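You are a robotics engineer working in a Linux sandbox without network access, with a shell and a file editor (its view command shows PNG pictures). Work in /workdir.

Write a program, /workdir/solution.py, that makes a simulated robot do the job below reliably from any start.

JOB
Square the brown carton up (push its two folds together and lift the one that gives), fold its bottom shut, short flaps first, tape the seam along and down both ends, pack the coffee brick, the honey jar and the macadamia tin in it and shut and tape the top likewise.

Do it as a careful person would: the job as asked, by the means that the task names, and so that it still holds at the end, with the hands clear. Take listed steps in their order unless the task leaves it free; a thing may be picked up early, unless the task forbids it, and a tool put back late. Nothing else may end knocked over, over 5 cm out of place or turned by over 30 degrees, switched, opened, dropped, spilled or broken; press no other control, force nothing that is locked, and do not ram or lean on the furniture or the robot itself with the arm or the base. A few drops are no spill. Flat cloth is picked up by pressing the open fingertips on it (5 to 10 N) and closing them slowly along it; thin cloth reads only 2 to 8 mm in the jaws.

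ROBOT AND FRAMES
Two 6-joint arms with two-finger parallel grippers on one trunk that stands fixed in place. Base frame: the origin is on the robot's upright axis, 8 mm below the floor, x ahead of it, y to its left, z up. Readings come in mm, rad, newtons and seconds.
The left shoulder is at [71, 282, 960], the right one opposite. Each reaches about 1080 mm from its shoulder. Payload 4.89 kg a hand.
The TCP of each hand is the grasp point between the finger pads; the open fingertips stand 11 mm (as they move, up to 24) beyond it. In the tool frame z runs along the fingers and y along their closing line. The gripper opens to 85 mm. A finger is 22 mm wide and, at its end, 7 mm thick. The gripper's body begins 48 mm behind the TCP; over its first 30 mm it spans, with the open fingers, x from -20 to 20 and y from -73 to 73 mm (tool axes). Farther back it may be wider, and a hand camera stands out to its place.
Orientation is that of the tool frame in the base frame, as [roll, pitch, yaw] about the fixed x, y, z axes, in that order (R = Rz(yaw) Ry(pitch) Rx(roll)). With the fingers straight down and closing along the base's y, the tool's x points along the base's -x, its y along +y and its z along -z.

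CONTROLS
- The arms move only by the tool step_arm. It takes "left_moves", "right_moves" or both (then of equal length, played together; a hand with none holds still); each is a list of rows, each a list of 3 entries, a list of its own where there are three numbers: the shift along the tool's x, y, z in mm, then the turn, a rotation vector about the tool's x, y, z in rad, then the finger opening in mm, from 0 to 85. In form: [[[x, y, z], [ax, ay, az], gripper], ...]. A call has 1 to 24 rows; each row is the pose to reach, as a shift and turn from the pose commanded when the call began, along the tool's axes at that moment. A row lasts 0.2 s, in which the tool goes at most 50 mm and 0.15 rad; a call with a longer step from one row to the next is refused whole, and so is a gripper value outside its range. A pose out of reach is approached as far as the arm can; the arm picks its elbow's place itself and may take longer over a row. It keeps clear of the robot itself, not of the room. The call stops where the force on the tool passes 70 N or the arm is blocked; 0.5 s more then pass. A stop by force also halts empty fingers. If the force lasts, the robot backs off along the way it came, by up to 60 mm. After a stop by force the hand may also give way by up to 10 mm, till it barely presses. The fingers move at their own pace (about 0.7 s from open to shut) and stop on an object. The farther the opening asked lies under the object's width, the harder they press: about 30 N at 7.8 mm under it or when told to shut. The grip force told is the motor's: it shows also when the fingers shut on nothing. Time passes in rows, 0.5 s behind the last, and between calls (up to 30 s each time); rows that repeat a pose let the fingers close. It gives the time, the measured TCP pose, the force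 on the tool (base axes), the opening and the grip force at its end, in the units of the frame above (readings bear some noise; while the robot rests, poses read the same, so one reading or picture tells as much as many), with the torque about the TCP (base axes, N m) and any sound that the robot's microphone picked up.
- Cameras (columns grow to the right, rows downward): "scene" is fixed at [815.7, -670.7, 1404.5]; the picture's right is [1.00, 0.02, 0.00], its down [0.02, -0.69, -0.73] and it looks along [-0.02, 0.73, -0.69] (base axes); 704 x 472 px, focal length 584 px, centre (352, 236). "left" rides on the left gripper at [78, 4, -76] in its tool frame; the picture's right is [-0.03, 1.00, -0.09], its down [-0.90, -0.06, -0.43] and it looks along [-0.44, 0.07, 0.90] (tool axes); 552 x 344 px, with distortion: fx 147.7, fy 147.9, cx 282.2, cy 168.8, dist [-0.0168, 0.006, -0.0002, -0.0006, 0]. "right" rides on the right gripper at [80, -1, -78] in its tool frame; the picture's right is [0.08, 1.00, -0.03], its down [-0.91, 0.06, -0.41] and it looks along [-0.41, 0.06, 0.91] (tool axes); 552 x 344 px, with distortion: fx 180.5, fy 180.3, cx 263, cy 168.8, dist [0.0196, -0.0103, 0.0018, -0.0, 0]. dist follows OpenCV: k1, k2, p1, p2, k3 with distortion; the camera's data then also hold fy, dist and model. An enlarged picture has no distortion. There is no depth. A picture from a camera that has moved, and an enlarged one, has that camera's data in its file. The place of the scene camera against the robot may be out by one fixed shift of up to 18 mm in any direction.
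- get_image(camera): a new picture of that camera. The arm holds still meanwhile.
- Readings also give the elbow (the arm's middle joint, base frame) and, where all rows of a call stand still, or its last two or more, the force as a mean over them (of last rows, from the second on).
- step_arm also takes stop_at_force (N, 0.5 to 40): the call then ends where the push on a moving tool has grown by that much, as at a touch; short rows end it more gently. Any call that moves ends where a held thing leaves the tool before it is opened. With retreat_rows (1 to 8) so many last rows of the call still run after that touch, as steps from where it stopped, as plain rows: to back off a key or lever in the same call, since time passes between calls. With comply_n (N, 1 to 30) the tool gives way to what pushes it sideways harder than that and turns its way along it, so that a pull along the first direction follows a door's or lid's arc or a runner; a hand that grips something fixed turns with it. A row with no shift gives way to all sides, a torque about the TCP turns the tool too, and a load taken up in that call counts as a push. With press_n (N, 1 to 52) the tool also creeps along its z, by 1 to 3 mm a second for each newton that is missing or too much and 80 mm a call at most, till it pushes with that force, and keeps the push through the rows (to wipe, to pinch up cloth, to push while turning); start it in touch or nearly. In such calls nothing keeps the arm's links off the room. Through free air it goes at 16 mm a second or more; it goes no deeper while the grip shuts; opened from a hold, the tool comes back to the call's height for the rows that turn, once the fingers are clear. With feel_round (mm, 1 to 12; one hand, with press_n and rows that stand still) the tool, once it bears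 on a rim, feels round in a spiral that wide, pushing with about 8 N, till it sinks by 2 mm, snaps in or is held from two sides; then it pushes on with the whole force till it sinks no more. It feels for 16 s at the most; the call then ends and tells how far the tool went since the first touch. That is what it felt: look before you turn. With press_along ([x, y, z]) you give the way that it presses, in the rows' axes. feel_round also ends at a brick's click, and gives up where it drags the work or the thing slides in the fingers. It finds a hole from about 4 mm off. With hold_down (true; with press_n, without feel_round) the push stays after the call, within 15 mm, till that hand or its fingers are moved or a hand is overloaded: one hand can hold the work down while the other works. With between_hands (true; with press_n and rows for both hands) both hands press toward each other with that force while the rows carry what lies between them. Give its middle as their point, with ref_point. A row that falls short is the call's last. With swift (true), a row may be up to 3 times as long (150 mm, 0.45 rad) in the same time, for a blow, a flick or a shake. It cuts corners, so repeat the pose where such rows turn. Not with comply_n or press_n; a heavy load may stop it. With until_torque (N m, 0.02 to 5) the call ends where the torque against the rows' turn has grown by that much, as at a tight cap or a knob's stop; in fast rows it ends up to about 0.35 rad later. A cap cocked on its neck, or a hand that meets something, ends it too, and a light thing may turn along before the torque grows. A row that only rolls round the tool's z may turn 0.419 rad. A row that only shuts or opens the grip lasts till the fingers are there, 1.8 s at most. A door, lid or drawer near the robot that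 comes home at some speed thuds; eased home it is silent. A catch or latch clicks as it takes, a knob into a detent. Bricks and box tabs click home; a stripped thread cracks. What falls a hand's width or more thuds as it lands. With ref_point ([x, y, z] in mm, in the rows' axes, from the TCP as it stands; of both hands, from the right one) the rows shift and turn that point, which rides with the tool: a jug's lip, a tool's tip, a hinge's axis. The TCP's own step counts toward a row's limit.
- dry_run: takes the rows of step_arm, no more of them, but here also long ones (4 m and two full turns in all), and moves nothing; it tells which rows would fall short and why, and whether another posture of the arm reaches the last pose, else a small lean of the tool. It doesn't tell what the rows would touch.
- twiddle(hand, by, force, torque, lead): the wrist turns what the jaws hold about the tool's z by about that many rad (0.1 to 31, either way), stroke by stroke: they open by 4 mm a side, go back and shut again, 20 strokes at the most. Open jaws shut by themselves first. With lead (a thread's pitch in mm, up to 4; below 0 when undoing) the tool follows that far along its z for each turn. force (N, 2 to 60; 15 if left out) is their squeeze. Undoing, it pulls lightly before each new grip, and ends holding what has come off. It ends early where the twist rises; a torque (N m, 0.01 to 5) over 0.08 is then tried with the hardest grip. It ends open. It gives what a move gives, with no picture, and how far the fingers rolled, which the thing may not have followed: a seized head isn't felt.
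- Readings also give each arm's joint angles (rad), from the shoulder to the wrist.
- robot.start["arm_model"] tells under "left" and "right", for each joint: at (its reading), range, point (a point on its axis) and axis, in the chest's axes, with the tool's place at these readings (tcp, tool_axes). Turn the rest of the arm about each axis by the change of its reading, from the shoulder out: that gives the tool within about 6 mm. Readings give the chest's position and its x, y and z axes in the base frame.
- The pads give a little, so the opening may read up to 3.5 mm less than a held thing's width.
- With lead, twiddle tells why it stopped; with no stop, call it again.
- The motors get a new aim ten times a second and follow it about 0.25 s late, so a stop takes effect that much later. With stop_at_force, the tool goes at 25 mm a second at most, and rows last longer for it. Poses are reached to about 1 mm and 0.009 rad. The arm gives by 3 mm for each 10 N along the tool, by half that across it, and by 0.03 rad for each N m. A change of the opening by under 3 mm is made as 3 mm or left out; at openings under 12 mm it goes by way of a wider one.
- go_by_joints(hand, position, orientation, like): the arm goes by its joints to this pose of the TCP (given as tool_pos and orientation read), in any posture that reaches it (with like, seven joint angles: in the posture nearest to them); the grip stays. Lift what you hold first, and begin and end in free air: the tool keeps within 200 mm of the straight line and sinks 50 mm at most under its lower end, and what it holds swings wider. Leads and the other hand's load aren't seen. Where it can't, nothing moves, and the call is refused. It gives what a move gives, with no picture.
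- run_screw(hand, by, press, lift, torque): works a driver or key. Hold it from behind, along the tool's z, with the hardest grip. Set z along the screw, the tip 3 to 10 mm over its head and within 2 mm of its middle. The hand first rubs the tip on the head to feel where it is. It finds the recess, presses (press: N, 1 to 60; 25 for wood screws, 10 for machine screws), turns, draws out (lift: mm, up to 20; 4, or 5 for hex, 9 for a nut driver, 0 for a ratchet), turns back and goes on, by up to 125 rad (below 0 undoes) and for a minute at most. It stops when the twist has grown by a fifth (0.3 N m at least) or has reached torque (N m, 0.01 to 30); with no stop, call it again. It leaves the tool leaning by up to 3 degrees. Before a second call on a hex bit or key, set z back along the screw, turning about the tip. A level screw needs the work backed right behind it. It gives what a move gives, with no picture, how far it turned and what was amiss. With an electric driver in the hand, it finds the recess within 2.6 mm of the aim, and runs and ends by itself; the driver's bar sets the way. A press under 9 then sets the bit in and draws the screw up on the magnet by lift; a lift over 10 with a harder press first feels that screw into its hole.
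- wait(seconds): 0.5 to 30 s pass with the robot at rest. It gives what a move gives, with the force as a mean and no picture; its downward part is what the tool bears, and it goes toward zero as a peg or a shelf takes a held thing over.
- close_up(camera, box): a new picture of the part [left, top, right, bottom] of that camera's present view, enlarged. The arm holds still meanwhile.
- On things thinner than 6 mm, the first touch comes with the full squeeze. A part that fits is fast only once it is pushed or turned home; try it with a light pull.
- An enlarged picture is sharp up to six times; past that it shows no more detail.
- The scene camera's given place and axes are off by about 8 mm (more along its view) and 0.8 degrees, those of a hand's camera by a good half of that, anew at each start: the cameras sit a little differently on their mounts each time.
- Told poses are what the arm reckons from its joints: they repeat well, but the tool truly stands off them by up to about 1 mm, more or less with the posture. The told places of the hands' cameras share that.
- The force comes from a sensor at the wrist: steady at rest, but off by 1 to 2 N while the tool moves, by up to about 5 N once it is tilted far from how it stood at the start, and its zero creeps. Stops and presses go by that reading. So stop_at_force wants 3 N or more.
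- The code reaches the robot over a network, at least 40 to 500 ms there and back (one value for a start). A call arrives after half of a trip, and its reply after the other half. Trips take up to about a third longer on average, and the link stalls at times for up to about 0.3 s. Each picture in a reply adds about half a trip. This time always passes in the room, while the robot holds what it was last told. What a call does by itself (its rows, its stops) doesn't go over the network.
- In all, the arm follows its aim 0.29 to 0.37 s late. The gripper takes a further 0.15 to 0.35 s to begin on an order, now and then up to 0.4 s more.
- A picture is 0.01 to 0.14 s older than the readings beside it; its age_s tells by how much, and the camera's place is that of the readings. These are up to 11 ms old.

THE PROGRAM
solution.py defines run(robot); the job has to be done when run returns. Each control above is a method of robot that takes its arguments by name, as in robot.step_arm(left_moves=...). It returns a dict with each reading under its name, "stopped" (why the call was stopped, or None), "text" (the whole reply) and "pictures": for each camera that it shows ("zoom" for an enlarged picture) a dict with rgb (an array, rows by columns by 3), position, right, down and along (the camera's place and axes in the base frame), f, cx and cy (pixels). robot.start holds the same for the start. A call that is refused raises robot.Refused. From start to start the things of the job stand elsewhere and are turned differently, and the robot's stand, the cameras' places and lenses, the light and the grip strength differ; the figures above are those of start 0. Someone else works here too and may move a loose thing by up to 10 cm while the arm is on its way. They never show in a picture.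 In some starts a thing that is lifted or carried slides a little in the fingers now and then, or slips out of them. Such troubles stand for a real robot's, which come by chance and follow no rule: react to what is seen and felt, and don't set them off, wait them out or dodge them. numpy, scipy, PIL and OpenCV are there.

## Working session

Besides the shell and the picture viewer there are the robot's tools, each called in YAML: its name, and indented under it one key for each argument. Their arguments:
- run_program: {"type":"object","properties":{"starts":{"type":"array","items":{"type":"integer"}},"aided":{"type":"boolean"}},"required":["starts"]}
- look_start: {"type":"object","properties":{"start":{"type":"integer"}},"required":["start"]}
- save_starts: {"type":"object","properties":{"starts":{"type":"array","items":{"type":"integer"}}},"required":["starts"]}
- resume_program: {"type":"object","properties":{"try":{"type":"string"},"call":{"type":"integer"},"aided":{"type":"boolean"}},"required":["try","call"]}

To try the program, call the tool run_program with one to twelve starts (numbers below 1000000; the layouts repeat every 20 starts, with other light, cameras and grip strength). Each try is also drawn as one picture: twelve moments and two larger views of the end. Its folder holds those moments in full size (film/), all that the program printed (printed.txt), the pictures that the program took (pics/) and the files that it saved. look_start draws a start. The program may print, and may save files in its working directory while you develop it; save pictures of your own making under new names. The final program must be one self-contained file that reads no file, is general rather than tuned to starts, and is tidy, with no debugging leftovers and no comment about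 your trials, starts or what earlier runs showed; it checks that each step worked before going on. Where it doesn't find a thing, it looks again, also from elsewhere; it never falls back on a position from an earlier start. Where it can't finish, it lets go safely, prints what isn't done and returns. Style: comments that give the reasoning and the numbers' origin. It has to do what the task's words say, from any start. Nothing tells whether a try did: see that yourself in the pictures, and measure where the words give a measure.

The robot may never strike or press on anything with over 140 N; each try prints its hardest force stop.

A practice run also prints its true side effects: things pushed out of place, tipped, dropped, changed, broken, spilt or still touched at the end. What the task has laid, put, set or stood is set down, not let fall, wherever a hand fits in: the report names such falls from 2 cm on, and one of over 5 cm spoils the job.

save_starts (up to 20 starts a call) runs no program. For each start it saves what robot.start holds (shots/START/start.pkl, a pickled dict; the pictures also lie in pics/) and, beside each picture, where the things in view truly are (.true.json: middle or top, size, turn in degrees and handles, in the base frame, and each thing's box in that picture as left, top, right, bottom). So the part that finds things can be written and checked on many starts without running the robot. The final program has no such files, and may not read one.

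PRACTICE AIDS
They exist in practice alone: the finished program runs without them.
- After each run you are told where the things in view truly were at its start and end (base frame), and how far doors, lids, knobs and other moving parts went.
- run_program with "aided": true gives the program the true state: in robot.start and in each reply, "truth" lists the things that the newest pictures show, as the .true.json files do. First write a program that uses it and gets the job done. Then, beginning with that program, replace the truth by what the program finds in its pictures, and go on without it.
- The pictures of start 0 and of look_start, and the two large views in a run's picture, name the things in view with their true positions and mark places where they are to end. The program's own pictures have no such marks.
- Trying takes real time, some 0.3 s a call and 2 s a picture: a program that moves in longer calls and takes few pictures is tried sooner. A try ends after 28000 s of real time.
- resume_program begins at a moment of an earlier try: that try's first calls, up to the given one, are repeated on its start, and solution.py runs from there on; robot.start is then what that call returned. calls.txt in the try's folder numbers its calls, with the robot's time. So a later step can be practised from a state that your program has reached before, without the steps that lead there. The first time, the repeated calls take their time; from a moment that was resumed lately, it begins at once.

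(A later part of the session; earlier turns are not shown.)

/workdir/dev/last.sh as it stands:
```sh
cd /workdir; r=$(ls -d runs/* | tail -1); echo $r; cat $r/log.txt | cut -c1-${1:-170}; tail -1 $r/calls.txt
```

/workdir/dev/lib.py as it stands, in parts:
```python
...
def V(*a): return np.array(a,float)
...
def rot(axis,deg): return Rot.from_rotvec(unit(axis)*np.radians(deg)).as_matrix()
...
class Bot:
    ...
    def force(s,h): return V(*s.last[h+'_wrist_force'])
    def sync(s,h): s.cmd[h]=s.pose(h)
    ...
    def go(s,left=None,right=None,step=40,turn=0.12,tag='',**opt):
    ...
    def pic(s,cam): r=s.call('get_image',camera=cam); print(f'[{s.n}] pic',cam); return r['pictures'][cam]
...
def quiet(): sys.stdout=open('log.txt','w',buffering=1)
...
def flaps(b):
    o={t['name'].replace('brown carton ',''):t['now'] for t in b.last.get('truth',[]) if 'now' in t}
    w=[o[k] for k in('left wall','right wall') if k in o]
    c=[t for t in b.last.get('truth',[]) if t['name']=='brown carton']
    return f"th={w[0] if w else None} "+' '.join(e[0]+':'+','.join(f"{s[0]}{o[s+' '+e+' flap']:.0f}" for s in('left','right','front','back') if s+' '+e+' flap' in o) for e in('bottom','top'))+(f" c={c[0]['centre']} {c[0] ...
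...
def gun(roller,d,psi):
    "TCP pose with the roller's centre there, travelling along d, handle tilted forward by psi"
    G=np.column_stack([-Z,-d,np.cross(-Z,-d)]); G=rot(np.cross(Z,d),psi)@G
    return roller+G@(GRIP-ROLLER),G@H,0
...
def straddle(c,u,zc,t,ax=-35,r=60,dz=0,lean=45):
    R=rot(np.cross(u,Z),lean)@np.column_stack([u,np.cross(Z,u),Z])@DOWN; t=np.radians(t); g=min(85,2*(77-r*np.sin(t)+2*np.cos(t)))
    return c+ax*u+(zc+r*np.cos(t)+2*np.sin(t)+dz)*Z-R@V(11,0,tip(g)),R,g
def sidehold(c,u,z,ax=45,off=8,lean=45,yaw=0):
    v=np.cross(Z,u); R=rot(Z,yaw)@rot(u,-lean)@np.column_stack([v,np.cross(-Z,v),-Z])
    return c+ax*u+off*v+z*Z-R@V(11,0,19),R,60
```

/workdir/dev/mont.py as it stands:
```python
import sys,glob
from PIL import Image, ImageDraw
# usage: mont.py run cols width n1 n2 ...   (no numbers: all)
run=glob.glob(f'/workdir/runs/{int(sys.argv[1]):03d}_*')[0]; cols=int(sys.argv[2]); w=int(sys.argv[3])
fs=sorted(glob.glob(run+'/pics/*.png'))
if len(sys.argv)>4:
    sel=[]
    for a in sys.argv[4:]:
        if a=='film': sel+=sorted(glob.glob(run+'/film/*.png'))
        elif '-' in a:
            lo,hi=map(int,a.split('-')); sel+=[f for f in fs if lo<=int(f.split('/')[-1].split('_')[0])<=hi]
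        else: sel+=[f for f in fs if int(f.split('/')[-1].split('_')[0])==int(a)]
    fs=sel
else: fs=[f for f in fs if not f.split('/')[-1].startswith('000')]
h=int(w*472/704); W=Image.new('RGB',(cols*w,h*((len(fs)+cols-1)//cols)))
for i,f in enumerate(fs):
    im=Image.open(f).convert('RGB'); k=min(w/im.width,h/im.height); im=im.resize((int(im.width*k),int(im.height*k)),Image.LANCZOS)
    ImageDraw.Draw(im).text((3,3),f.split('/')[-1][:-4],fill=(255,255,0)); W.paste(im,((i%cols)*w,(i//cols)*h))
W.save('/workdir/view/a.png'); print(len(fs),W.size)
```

View /workdir/view/a.png

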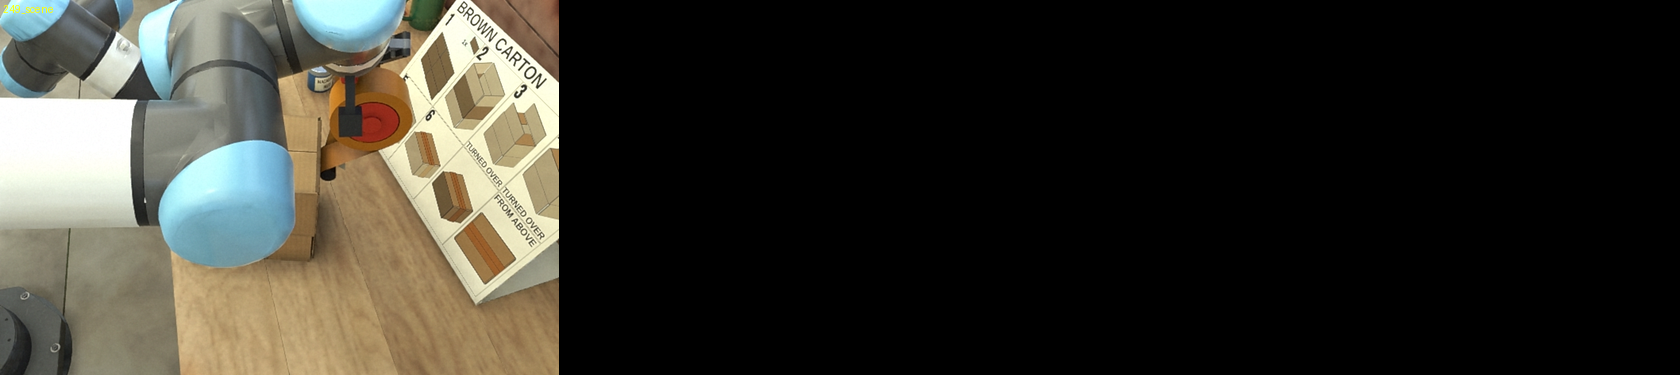

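```bash
cd /workdir && cat dev/lib.py && cat solution.py && ls runs | tail -40
```

```text
import numpy as np, cv2, json, pickle, os
from scipy.spatial.transform import Rotation as Rot
np.set_printoptions(precision=1, suppress=True, linewidth=160)
X,Y,Z=np.eye(3)
def V(*a): return np.array(a,float)
def unit(v): v=np.asarray(v,float); return v/np.linalg.norm(v)
def rot(axis,deg): return Rot.from_rotvec(unit(axis)*np.radians(deg)).as_matrix()
def rv(R): return Rot.from_matrix(R).as_rotvec()
def frame(z,y):
    z=unit(z); y=unit(np.asarray(y,float)-z*np.dot(y,z)); return np.column_stack([np.cross(y,z),y,z])
DOWN=frame(-Z,Y)
class Kin:
    def __init__(s,m,chest):
        i=[0,1,3,4,5,6]
        s.q0=np.array(m['at'])[i]; s.lim=np.array(m['range'])[i]
        s.pt=np.array(m['point'])[i]+chest; s.ax=np.array([unit(a) for a in np.array(m['axis'])[i]])
        s.tcp=np.array(m['tcp'])+chest; s.R=Rot.from_matrix(np.array(m['tool_axes']).T).as_matrix()
    def fk(s,q):
        R=np.eye(3); t=np.zeros(3); P=[];A=[]
        Rs=Rot.from_rotvec(s.ax*(q-s.q0)[:,None]).as_matrix()
        for k in range(6):
            P.append(R@s.pt[k]+t); A.append(R@s.ax[k])
            t=t+R@(s.pt[k]-Rs[k]@s.pt[k]); R=R@Rs[k]
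        return R@s.tcp+t,R@s.R,np.array(P),np.array(A)
    def ik(s,p,R,q,n=60):
        q=np.array(q,float)
        for _ in range(n):
            p1,R1,P,A=s.fk(q)
            e=np.r_[(p-p1)/300,rv(R@R1.T)]
            if np.linalg.norm(e)<1e-4: break
            J=np.vstack([np.cross(A,p1-P).T/300,A.T])
            d=J.T@np.linalg.solve(J@J.T+1e-4*np.eye(6),e)
            q=np.clip(q+d*min(1,0.3/np.abs(d).max()),s.lim[:,0],s.lim[:,1])
        return q,np.linalg.norm(e)*300
class Bot:
    def __init__(s,robot):
        s.r=robot; s.last=robot.start; s.cmd={}; s.g={}; s.n=0; s.T={}
        for h in('left','right'): s.sync(h); s.g[h]=min(85,max(0,s.last[h+'_grip_width']))
        s.note(robot.start); s.verbose=True; s.watch=['brown carton']
    def note(s,r):
        s.last={**s.last,**r}
        for t in r.get('truth',[]) or []: s.T[t['name'].replace('brown carton ','')]=t
    def pose(s,h): return V(*s.last[h+'_tool_pos']),Rot.from_euler('xyz',s.last[h+'_orientation']).as_matrix()
    def force(s,h): return V(*s.last[h+'_wrist_force'])
    def sync(s,h): s.cmd[h]=s.pose(h)
    def call(s,name,**k):
        r=getattr(s.r,name)(**k); s.n+=1; s.note(r); return r
    def dense(s,h,way,step,turn):
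        p,R=s.cmd[h]; g=s.g[h]; out=[]
        for w in way:
            p1=p if w[0] is None else np.asarray(w[0],float); R1=R if len(w)<2 or w[1] is None else w[1]; g1=g if len(w)<3 or w[2] is None else w[2]
            out.append((p,R,p1,R1,g1,max(1,int(np.ceil(max(np.linalg.norm(p1-p)/step,np.linalg.norm(rv(R.T@R1))/turn)-1e-6)))))
            p,R,g=p1,R1,g1
        return out
    def go(s,left=None,right=None,step=40,turn=0.12,tag='',**opt):
        ways={h:s.dense(h,w,step,turn) for h,w in(('left',left),('right',right)) if w}
        m=max(len(w) for w in ways.values()); rows={h:[] for h in ways}
        for i in range(m):
            n=max(w[i][5] for w in ways.values() if i<len(w))
            for h,w in ways.items():
                if i>=len(w): rows[h]+=[rows[h][-1]]*n; continue
                p,R,p1,R1,g,_=w[i]; d=rv(R.T@R1)
                rows[h]+=[(p+(p1-p)*k/n,R@Rot.from_rotvec(d*k/n).as_matrix(),g) for k in range(1,n+1)]
        N=len(next(iter(rows.values())))
        for a in range(0,N,24):
            k=dict(opt)
            for h in rows:
                p,R=s.cmd[h]
                k[h+'_moves']=[[(R.T@(p1-p)).tolist(),rv(R.T@R1).tolist(),float(g)] for p1,R1,g in rows[h][a:a+24]]
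            r=s.call('step_arm',**k)
            for h in rows:
                p1,R1,g=rows[h][a:a+24][-1]; s.cmd[h]=(p1,R1); s.g[h]=g
            if s.verbose: s.show(tag,rows)
            if 'out of reach' in r['text']: raise RuntimeError(r['text'][-400:])
            if r['stopped'] or 'press_n' in opt:
                for h in rows: s.sync(h)
                if r['stopped'] and 'stop_at_force' not in opt: raise RuntimeError(r['stopped'])
                if r['stopped']: return r
        return r
    def show(s,tag,hands):
        r=s.last; o=f"[{s.n}] t={r['time_s']} {tag}"
        for h in hands:
            p,R=s.pose(h); o+=f" |{h[0].upper()} p={p} e={p-s.cmd[h][0]} a={np.linalg.norm(rv(R.T@s.cmd[h][1])):.3f} F={s.force(h)} g={r[h+'_grip_width']}/{r[h+'_gripper_force']}"
        if r['stopped']: o+=' STOP '+str(r['stopped'])[:110]
        known=('time_s','left_','right_','chest','left joints','right joints','stops so far','stopped in')
        ex=[l for l in r['text'].split('\n') if l.strip() and not l.startswith(known) and not l.startswith('truth')]
        if ex: o+=' TXT '+' / '.join(ex)[:400]
        print(o)
    def pic(s,cam): r=s.call('get_image',camera=cam); print(f'[{s.n}] pic',cam); return r['pictures'][cam]
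    def zoom(s,cam,box): r=s.call('close_up',camera=cam,box=[int(b) for b in box]); print(f'[{s.n}] zoom',cam,box); return r['pictures']['zoom']
    def angles(s):
        print('   truth:',' '.join(sorted(f"{''.join(w[0] for w in t['name'].split()[2:4]).upper()}={t['now']:.1f}" if 'wall' in t['name'] else f"{''.join(w[0] for w in t['name'].split()[2:4])}={t['now']:.0f}" for t in s.last.get('truth',[]) if 'now' in t)),
              ' '.join(f"{t['name'].split()[-1]}@{[int(x) for x in t['centre']]}/{t['yaw']:.0f}/{t['tilt']}" for t in s.last.get('truth',[]) if t['name'] in s.watch))
    def mount(s,h,pic):
        p,R=s.pose(h); return R.T@(pic['position']-p), R.T@np.column_stack([pic['right'],pic['down'],pic['along']])
def project(pic,P):
    d=np.atleast_2d(P)-pic['position']; c=np.column_stack([d@pic['right'],d@pic['down'],d@pic['along']])
    x,y=c[:,0]/c[:,2],c[:,1]/c[:,2]
    if pic.get('dist') is not None:
        k1,k2,p1,p2,k3=pic['dist']; r2=x*x+y*y; f=1+k1*r2+k2*r2**2+k3*r2**3
        x,y=x*f+2*p1*x*y+p2*(r2+2*x*x),y*f+p1*(r2+2*y*y)+2*p2*x*y
    return np.column_stack([pic['cx']+pic['f']*x,pic['cy']+pic.get('fy',pic['f'])*y])
def ray(pic,uv):
    uv=np.atleast_2d(np.asarray(uv,float)); K=np.array([[pic['f'],0,pic['cx']],[0,pic.get('fy',pic['f']),pic['cy']],[0,0,1]])
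    xy=cv2.undistortPoints(uv[:,None,:],K,np.array(pic['dist']) if pic.get('dist') is not None else None)[:,0]
    return xy[:,:1]*np.array(pic['right'])+xy[:,1:]*np.array(pic['down'])+np.array(pic['along'])
def on_z(pic,uv,z):
    d=ray(pic,uv); c=np.array(pic['position']); return c+d*((z-c[2])/d[:,2:])
def load(path):
    from PIL import Image
    p={k:(np.array(v) if isinstance(v,list) else v) for k,v in json.load(open(path+'.json')).items()}
    p['rgb']=np.array(Image.open(path+'.png').convert('RGB')); return p
def ortho(pic,o,ex,ey,xr,yr,res=1.0):
    xs=np.arange(xr[0],xr[1],res); ys=np.arange(yr[1],yr[0],-res)
    P=o+xs[None,:,None]*ex+ys[:,None,None]*ey
    uv=project(pic,P.reshape(-1,3)).reshape(len(ys),len(xs),2).astype(np.float32)-0.5
    return cv2.remap(pic['rgb'],uv[...,0],uv[...,1],cv2.INTER_LINEAR)
import sys
def quiet(): sys.stdout=open('log.txt','w',buffering=1)
def kins(start): return {h:Kin(start['arm_model'][h],V(0,0,960)) for h in('left','right')}
def joints(b,h): return np.array(b.last[h+'_joint angles'])[[0,1,3,4,5,6]]
def look(b,K,h,pic0,mount,target,d,dirn,half,zmin=830):
    mp,mR=mount; best=None; q0=joints(b,h)
    for roll in range(-180,180,20):
        C=frame(dirn,X if abs(unit(dirn)[0])<0.9 else -Z); C=rot(dirn,roll)@C; R=C@mR.T; p=target-d*unit(dirn)-R@mp
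        if p[2]<zmin: continue
        q,e=K.ik(p,R,q0)
        if e<0.5 and q[2]>0.25 and 0.4<q[4]<2.7:
            c=np.abs(q-q0).sum()+abs(q[5])
            if best is None or c<best[0]: best=(c,p,R)
    if best is None: print('no view'); return
    b.sync(h); b.go(**{h:[(best[1],best[2])]})
    k=pic0['f']*half/d
    return b.zoom(h,[pic0['cx']-k*1.6,pic0['cy']-k,pic0['cx']+k*1.6,pic0['cy']+k])

NOM=V(0,0.3,1.4,1.7,1.571,0)
def solve(K,p,R,seed=None):
    best=None
    for s in ([seed] if seed is not None else [NOM+V(0,0,0,a,0,c) for a in(0,1.2) for c in(0,2,-2)]):
        q,e=K.ik(p,R,s,100)
        if e<0.3 and (best is None or abs(q[5])<abs(best[5])-0.01): best=q
    return best
def travel(b,K,h,p,R,g=None,seed=None,**k):
    K=K[h]; seed=np.radians(aik(h,p,R)[0])
    q0=joints(b,h); q1=solve(K,p,R,seed)
    if q1 is None: raise RuntimeError('no ik %s'%p)
    p0,R0=b.cmd[h]; n=int(np.abs(q1-q0).max()/0.1)+2; way=[]; f0=K.fk(q0)[0]
    for t in np.linspace(0,1,n)[1:]:
        a,Ra,_,_=K.fk(q0+(q1-q0)*t); way.append((p0+(p-p0)*t,Ra,g))
    way[-1]=(p,R,g); print('travel',h,np.degrees(q1))
    return b.go(**{h:way},**k)

MIR=np.diag([1.,-1,1])
def aik(h,p,R):
    "closed-form joints (deg) for one pose, elbow up, wrist unflipped; also stretch (wrist-1 distance / 817) and joint points"
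    p=np.asarray(p,float)
    if h=='left': p=MIR@p; R=MIR@R@MIR
    z=R[:,2]; W=p-242*z-V(60,-420,960); rho=np.hypot(W[0],W[1])
    q1=np.arctan2(W[1],W[0])-np.arcsin(min(1,134/rho)); r=V(np.cos(q1),np.sin(q1),0); l=np.cross(Z,r)
    a=unit(np.cross(z,l)); W1=W-100*a; x,y=W1@r,W1[2]; d=np.hypot(x,y)
    q3=np.arccos(np.clip((d*d-425**2-392**2)/(2*425*392),-1,1)); q2=np.arctan2(x,y)-np.arctan2(392*np.sin(q3),425+392*np.cos(q3))
    q4=(q2+q3+np.pi/2-np.arctan2(a@r,a[2])+1.2)%(2*np.pi)-1.2; q5=np.arccos(np.clip(z@l,-1,1)); q6=np.arctan2(a@R[:,1],-a@R[:,0])
    return np.degrees([q1,q2,q3,q4,q5,q6]),d/817
def sq(h,c,u,phi,beta=65,half=108):
    s=1 if h=='left' else -1; v=np.cross(Z,u); d=rot(-u,phi)@v; b=np.radians(beta)
    z=np.cos(b)*s*u+np.sin(b)*d; x=-np.sin(b)*s*u+np.cos(b)*d; R=np.column_stack([x,np.cross(z,x),z])
    return c-s*half*u-R@V(-11,0,19),R,60
def flaps(b):
    o={t['name'].replace('brown carton ',''):t['now'] for t in b.last.get('truth',[]) if 'now' in t}
    w=[o[k] for k in('left wall','right wall') if k in o]
    c=[t for t in b.last.get('truth',[]) if t['name']=='brown carton']
    return f"th={w[0] if w else None} "+' '.join(e[0]+':'+','.join(f"{s[0]}{o[s+' '+e+' flap']:.0f}" for s in('left','right','front','back') if s+' '+e+' flap' in o) for e in('bottom','top'))+(f" c={c[0]['centre']} {c[0]['yaw']}/{c[0]['tilt']}" if c else '')
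def tip(g): return float(np.interp(g,[0,30,45,60,75,85],[24,23.7,22,19,15,11.2]))
def push(c,n,half,zc,t,r=55,up=0,lean=15,g=60):
    "fingers on the outside of the flap whose inward normal is n"
    z=np.sin(np.radians(lean))*n-np.cos(np.radians(lean))*Z; x=unit(-n-z*(-n@z)); R=np.column_stack([x,np.cross(z,x),z])
    t=np.radians(t); p=c-half*n+zc*Z+r*(np.sin(t)*n+np.cos(t)*Z)+2*(-np.cos(t)*n+np.sin(t)*Z)
    return p+up*Z-R@V(-11,0,tip(g)),R,g
both=lambda f:dict(left=f('left'),right=f('right'))
H=rot(Y,-45)@rot(Z,180)@DOWN; GRIP=V(-52,-20,0); ROLLER=V(141.5,-50.5,0)
def gun(roller,d,psi):
    "TCP pose with the roller's centre there, travelling along d, handle tilted forward by psi"
    G=np.column_stack([-Z,-d,np.cross(-Z,-d)]); G=rot(np.cross(Z,d),psi)@G
    return roller+G@(GRIP-ROLLER),G@H,0
def poke(c,n,half,zc,t,r=55,up=0,lean=20,fwd=35):
    z=np.sin(np.radians(lean))*n-np.cos(np.radians(lean))*Z; x=unit(-n-z*(-n@z)); R=np.column_stack([x,np.cross(z,x),z])
    R=rot(n,fwd if np.cross(n,-Z)[0]>0 else -fwd)@R
    t=np.radians(t); p=c-half*n+zc*Z+r*(np.sin(t)*n+np.cos(t)*Z)+2*(-np.cos(t)*n+np.sin(t)*Z)
    return p+up*Z-R@V(-11,-7*np.sign(R[2,1]),24),R,0
def pinch(c,u,n,zc,t,g=0,back=0,fwd=45,ax=-60,r=55):
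    "TCP on the long flap with inward normal n, fingers in the flap's plane"
    z=np.sin(np.radians(fwd))*u-np.cos(np.radians(fwd))*Z; R=frame(z,np.cross(Z,u)); T=rot(np.cross(Z,n),t)
    return c-77*n+zc*Z+T@(ax*u+r*Z-back*z),T@R,g
def straddle(c,u,zc,t,ax=-35,r=60,dz=0,lean=45):
    R=rot(np.cross(u,Z),lean)@np.column_stack([u,np.cross(Z,u),Z])@DOWN; t=np.radians(t); g=min(85,2*(77-r*np.sin(t)+2*np.cos(t)))
    return c+ax*u+(zc+r*np.cos(t)+2*np.sin(t)+dz)*Z-R@V(11,0,tip(g)),R,g
def sidehold(c,u,z,ax=45,off=8,lean=45,yaw=0):
    v=np.cross(Z,u); R=rot(Z,yaw)@rot(u,-lean)@np.column_stack([v,np.cross(-Z,v),-Z])
    return c+ax*u+off*v+z*Z-R@V(11,0,19),R,60
import sys; sys.path.insert(0,'/workdir/dev')
from lib import *
def run(robot):
    quiet()
    b=Bot(robot); b.g={'left':0,'right':0}; zt=732; b.verbose=False
    def rep(s):
        ex=[l for l in b.last['text'].split('\n') if l.strip() and not l.startswith(('time_s','left','right','chest','stops so far','stopped in','truth'))]
        print(b.n,s,flaps(b),'FL',b.force('left'),'FR',b.force('right'),ex or '')
    c=V(788,-156,zt); u=rot(Z,-14)@X; v=np.cross(Z,u)
    b.g['left']=34
    P=lambda a,z,psi:gun(c+a*u+z*Z,-u,psi)
    b.cmd['right']=P(116,150,5)[:2]
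    for z in(163,176):
        b.go(right=[P(115,z,5)],step=5); rep(z)
    for a,z in((115,181),(114,185),(111,188),(106,188)):
        b.go(right=[P(a,z,5)],step=3); rep((a,z))
    b.go(right=[P(20,188,5)],step=12); rep(20)
    b.go(left=[straddle(c,u,178,90,dz=20),straddle(c,u,178,90,-80,dz=80)]); rep('left off')
    b.go(left=[sidehold(c,u,260,0,150,yaw=35)]); b.pic('left')
    b.go(right=[P(-55,188,45)],step=12); rep(-55)
    b.go(left=[sidehold(c,u,200,yaw=35)]); b.go(left=[sidehold(c,u,170,yaw=35)],stop_at_force=12); rep('side')
    b.go(left=[(b.cmd['left'][0]-3*Z,)]); rep('side')
    for a,z in((-100,188),(-108,188),(-113,186),(-116,183),(-117,178),(-117,160),(-117,145),(-117,128)):
        b.go(right=[P(a,z,58)],step=6); rep((a,z))
    b.pic('right'); b.pic('scene')
    for psi in(50,45,40,35,30):
        b.go(right=[P(a,z,psi)],step=6); rep(psi)
    b.pic('right')
    for a in(-130,-150):
        b.go(right=[P(a,z,psi)],step=6); rep(a)
    b.pic('right'); b.pic('scene')
002_start1
003_start5
004_start16
005_start16
006_start13
007_start11
008_start11
009_start11
010_start11
011_start11
012_start11
013_start11
014_start11
015_start11
016_start11
017_start11
018_start11
019_start11
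020_start11
021_start11
022_start11
023_start11
024_start11
025_start11
026_start11
027_start11
028_start11
```

```bash
cd /workdir && python3 - <<'E'
s=open('dev/lib.py').read()
s=s.replace("""                if r['stopped'] and 'stop_at_force' not in opt: raise RuntimeError(r['stopped'])""","""                if r['stopped'] and 'held thing left' in r['stopped'] and s.loose:
                    print('  (held thing left; go on)'); rest={h:[w for w in rows[h][a:]] for h in rows}
                    h0=max(rest,key=lambda h:np.linalg.norm(rest[h][-1][0]-rest[h][0][0])); i=int(np.argmin([np.linalg.norm(w[0]-s.cmd[h0][0]) for w in rest[h0][:24]]))
                    return s.go(step=step*1.5,turn=turn*1.2,**{h:rest[h][i:] for h in rest},**opt)
                if r['stopped'] and 'stop_at_force' not in opt: raise RuntimeError(r['stopped'])""")
s=s.replace("s.verbose=True; s.watch","s.verbose=True; s.loose=True; s.watch")
open('dev/lib.py','w').write(s)
E
cat > solution.py <<'E'
import sys; sys.path.insert(0,'/workdir/dev')
from lib import *
def run(robot):
    quiet()
    b=Bot(robot); b.g={'left':0,'right':0}; zt=732; b.verbose=False
    def rep(s):
        ex=[l for l in b.last['text'].split('\n') if l.strip() and not l.startswith(('time_s','left','right','chest','stops so far','stopped in','truth'))]
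        print(b.n,s,flaps(b),'FL',b.force('left'),'FR',b.force('right'),ex or '')
    c=V(788,-156,zt); u=rot(Z,-14)@X; v=np.cross(Z,u)
    b.g['left']=34
    P=lambda a,z,psi:gun(c+a*u+z*Z,-u,psi)
    b.cmd['right']=P(20,188,5)[:2]
    b.sync('right')
    print(b.cmd['right'][0],P(20,188,5)[0])
    b.go(left=[straddle(c,u,178,90,-80,dz=80)]); rep('left off')
    b.go(left=[sidehold(c,u,260,0,150,yaw=35)]); b.pic('left')
    b.go(right=[P(-55,188,45)],step=12); rep(-55)
    b.go(left=[sidehold(c,u,200,yaw=35)]); b.go(left=[sidehold(c,u,170,yaw=35)],stop_at_force=12); rep('side')
    b.go(left=[(b.cmd['left'][0]-3*Z,)]); rep('side')
    for a,z in((-100,188),(-108,188),(-113,186),(-116,183),(-117,178),(-117,160),(-117,145),(-117,128)):
        b.go(right=[P(a,z,58)],step=6); rep((a,z))
    b.pic('right'); b.pic('scene')
    for psi in(50,45,40,35,30):
        b.go(right=[P(a,z,psi)],step=6); rep(psi)
    b.pic('right')
    for a in(-130,-150):
        b.go(right=[P(a,z,psi)],step=6); rep(a)
    b.pic('right'); b.pic('scene')
E
tail -5 runs/028_start11/calls.txt
```

```text
205 365.6 s step_arm
206 366.9 s step_arm
207 368.1 s step_arm
208 370.5 s step_arm
209 372.6 s step_arm
```

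resume_program:
  try: "028_start11"
  call: 209
  aided: true

```text
start 11: the program ran to its end; ended at 411 s after 27 calls; force stops 0; side effects: farm carton back bottom is still touched; farm carton front bottom is still touched; farm gun is still touched; picture: runs/029_start11/film.png
truly, at the start (base frame, mm): brown carton middle [839.0, -120.0, 734.0], turned -87.0 degrees; coffee brick middle [837.0, 145.0, 757.0], turned 69.0 degrees; brown carton inside top [794.0, -122.0, 811.0], turned -87.0 degrees; honey jar middle [736.0, 98.0, 765.0], turned -69.0 degrees; macadamia tin middle [984.0, 182.0, 761.0], turned 29.0 degrees; brown carton back bottom flap middle [758.0, -274.0, 743.0], turned to 0.0 degrees (shut 90.0, open 0.0); brown carton right bottom flap middle [764.0, -304.0, 737.0], turned to -0.0 degrees (shut 90.0, open 0.0); brown carton back wall middle [847.0, -270.0, 743.0], turned to 178.0 degrees (shut 90.0, open 0.0); brown carton front bottom flap middle [750.0, -125.0, 734.0], turned to 0.0 degrees (shut 90.0, open 0.0); brown carton right wall middle [848.0, -300.0, 737.0], turned to 2.0 degrees (shut 90.0, open 0.0); brown carton left bottom flap middle [753.0, -94.0, 740.0], turned to 0.0 degrees (shut 90.0, open 0.0); brown carton left wall middle [837.0, -90.0, 740.0], turned to 2.0 degrees (shut 90.0, open 0.0); brown carton right top flap middle [933.0, -295.0, 737.0], turned to -0.0 degrees (shut 90.0, open 0.0); brown carton back top flap middle [936.0, -265.0, 743.0], turned to 0.0 degrees (shut 90.0, open 0.0)
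truly, at the end (base frame, mm): brown carton middle [776.0, -232.0, 859.0], turned -13.0 degrees; coffee brick middle [837.0, 145.0, 757.0], turned 69.0 degrees; brown carton inside top [793.0, -157.0, 903.0], turned -13.0 degrees; honey jar middle [736.0, 98.0, 765.0], turned -69.0 degrees; macadamia tin middle [984.0, 182.0, 761.0], turned 29.0 degrees; brown carton right bottom flap middle [860.0, -172.0, 905.0], turned to 90.0 degrees (shut 90.0, open 0.0); brown carton back bottom flap middle [802.0, -119.0, 909.0], turned to 90.3 degrees (shut 90.0, open 0.0); brown carton front bottom flap middle [785.0, -194.0, 909.0], turned to 90.3 degrees (shut 90.0, open 0.0); red tape gun middle [607.0, -123.0, 1012.0], turned -52.0 degrees; brown carton right wall middle [898.0, -181.0, 859.0], turned to 89.9 degrees (shut 90.0, open 0.0); brown carton back wall middle [811.0, -82.0, 859.0], turned to 90.1 degrees (shut 90.0, open 0.0); brown carton left bottom flap middle [726.0, -141.0, 905.0], turned to 90.0 degrees (shut 90.0, open 0.0); brown carton left wall middle [689.0, -133.0, 859.0], turned to 89.9 degrees (shut 90.0, open 0.0); brown carton right top flap middle [897.0, -181.0, 774.0], turned to 0.0 degrees (shut 90.0, open 0.0); brown carton back top flap middle [810.0, -82.0, 770.0], turned to 0.5 degrees (shut 90.0, open 0.0); brown carton front top flap middle [776.0, -231.0, 770.0], turned to 0.5 degrees (shut 90.0, open 0.0)
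truly, parts that move: brown carton back bottom flap turns from 90 (shut) to 0 (open) degrees: 0 at the start, 0 to 90.3 on the way, 90.3 at the end; brown carton right bottom flap turns from 90 (shut) to 0 (open) degrees: -0 at the start, -0 to 90.1 on the way, 90 at the end; brown carton back wall turns from 90 (shut) to 0 (open) degrees: 178 at the start, 90.1 to 178 on the way, 90.1 at the end; brown carton front bottom flap turns from 90 (shut) to 0 (open) degrees: 0 at the start, 0 to 90.3 on the way, 90.3 at the end; brown carton right wall turns from 90 (shut) to 0 (open) degrees: 2 at the start, 2 to 89.9 on the way, 89.9 at the end; brown carton left bottom flap turns from 90 (shut) to 0 (open) degrees: 0 at the start, 0 to 90.1 on the way, 90 at the end; brown carton left wall turns from 90 (shut) to 0 (open) degrees: 2 at the start, 2 to 89.9 on the way, 89.9 at the end; brown carton right top flap turns from 90 (shut) to 0 (open) degrees: -0 at the start, -0 to -0 on the way, 0 at the end
```

```bash
cd /workdir && sh dev/last.sh 260 && ls runs/029_start11/pics && python3 dev/mont.py 029_start11 2 700
```

```text
runs/029_start11
[ 820.5 -164.2 1119.8] [ 820.5 -164.1 1115.4]
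1 left off th=89.9 b:l90,r90,f90,b90 t:l-0,r0,f1 c=[769.0, -230.0, 859.0] -14.0/90 FL [1.3 1.3 0.3] FR [ 1.7  0.8 -3.9] 
[3] pic left
4 -55 th=89.9 b:l90,r90,f90,b90 t:l-0,r0,b-0 c=[769.0, -231.0, 859.0] -14.0/90 FL [ 0.7  0.4 -0.3] FR [ 0.  -1.   1.1] ['heard: rip, rip']
6 side th=89.9 b:l90,r90,f90,b90 t:r0,f1,b0 c=[769.0, -230.0, 859.0] -14.0/90 FL [ 0.3  1.1 11.7] FR [-0.7 -0.9  2.3] 
7 side th=89.9 b:l90,r90,f90,b90 t:r0,f1,b0 c=[769.0, -230.0, 859.0] -14.0/90 FL [ 0.7  0.7 16.3] FR [-1.3 -0.9  2.8] 
8 (-100, 188) th=89.9 b:l90,r90,f90,b90 t:r0,f1,b0 c=[769.0, -230.0, 859.0] -14.0/90 FL [ 0.2  0.8 16.5] FR [-0.4 -1.1  1. ] 
9 (-108, 188) th=89.9 b:l90,r90,f90,b90 t:r0,f1,b0 c=[769.0, -230.0, 859.0] -14.0/90 FL [ 0.5  0.5 16. ] FR [-2.2 -1.2  1.2] 
10 (-113, 186) th=89.9 b:l90,r90,f90,b90 t:r0,f1,b0 c=[769.0, -230.0, 859.0] -14.0/90 FL [ 0.1  0.8 16.3] FR [-3.4  0.2  0.9] 
11 (-116, 183) th=89.9 b:l90,r90,f90,b90 t:r0,f1,b0 c=[769.0, -230.0, 859.0] -14.0/90 FL [ 0.5  0.5 16.3] FR [-3.4  0.   1.9] 
12 (-117, 178) th=89.9 b:l90,r90,f90,b90 t:r0,f1,b0 c=[769.0, -230.0, 859.0] -14.0/90 FL [ 0.5  0.3 16.1] FR [-5.1  0.4  5.6] 
13 (-117, 160) th=89.9 b:l90,r90,f90,b90 t:r0,f1,b0 c=[771.0, -231.0, 859.0] -14.0/90 FL [ 5.9 -1.8 14.7] FR [-18.8   5.4  16.8] 
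14 (-117, 145) th=89.9 b:l90,r90,f90,b90 t:r0,f0,b0 c=[776.0, -232.0, 859.0] -13.0/90 FL [ 3.1  0.7 15.8] FR [-2.  -0.8 -3.8] ['heard: snap']
15 (-117, 128) th=89.9 b:l90,r90,f90,b90 t:r0,f0,b0 c=[776.0, -232.0, 859.0] -13.0/90 FL [ 3.2  0.7 15.9] FR [-1.3 -0.7 -3.5] 
[16] pic right
[17] pic scene
18 50 th=89.9 b:l90,r90,f90,b90 t:r0,f0,b0 c=[776.0, -232.0, 859.0] -13.0/90 FL [ 3.5  0.5 16. ] FR [-1.4 -0.7 -4.6] 
19 45 th=89.9 b:l90,r90,f90,b90 t:r0,f0,b0 c=[776.0, -232.0, 859.0] -13.0/90 FL [ 3.7  0.4 15.8] FR [-1.5 -0.4 -5.1] 
20 40 th=89.9 b:l90,r90,f90,b90 t:r0,f0,b0 c=[776.0, -232.0, 859.0] -13.0/90 FL [ 3.5  0.4 15.4] FR [-1.  -0.1 -4.3] 
21 35 th=89.9 b:l90,r90,f90,b90 t:r0,f0,b0 c=[776.0, -232.0, 859.0] -13.0/90 FL [ 3.1  0.6 16.1] FR [-0.5  0.5 -4.2] 
22 30 th=89.9 b:l90,r90,f90,b90 t:r0,f0,b0 c=[776.0, -232.0, 859.0] -13.0/90 FL [ 3.   0.5 16. ] FR [-0.2  0.9 -4.2] 
[23] pic right
24 -130 th=89.9 b:l90,r90,f90,b90 t:r0,f0,b0 c=[776.0, -232.0, 859.0] -13.0/90 FL [ 3.3  0.6 15.5] FR [ 0.5 -0.4 -4.3] 
25 -150 th=89.9 b:l90,r90,f90,b90 t:r0,f0,b0 c=[776.0, -232.0, 859.0] -13.0/90 FL [ 3.5  0.8 15.8] FR [ 0.7  0.4 -4.5] 
[26] pic right
[27] pic scene
236 411.0 s get_image
262_left.json
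262_left.png
276_right.json
276_right.png
277_scene.json
277_scene.png
283_right.json
283_right.png
286_right.json
286_right.png
287_scene.json
287_scene.pngTraceback (most recent call last):
  File "/workdir/dev/mont.py", line 4, in <module>
    run=glob.glob(f'/workdir/runs/{int(sys.argv[1]):03d}_*')[0]; cols=int(sys.argv[2]); w=int(sys.argv[3])
                                   ~~~^^^^^^^^^^^^^
ValueError: invalid literal for int() with base 10: '029_start11'
```

View /workdir/view/a.png

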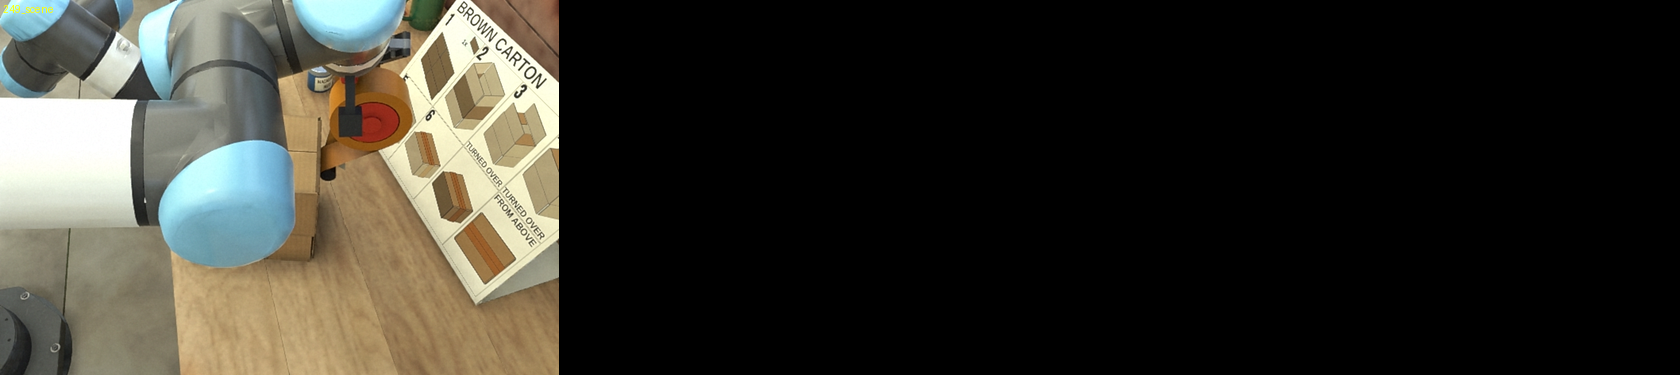

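```bash
cd /workdir && python3 dev/mont.py 29 3 560
```

```text
6 (1680, 750)
```

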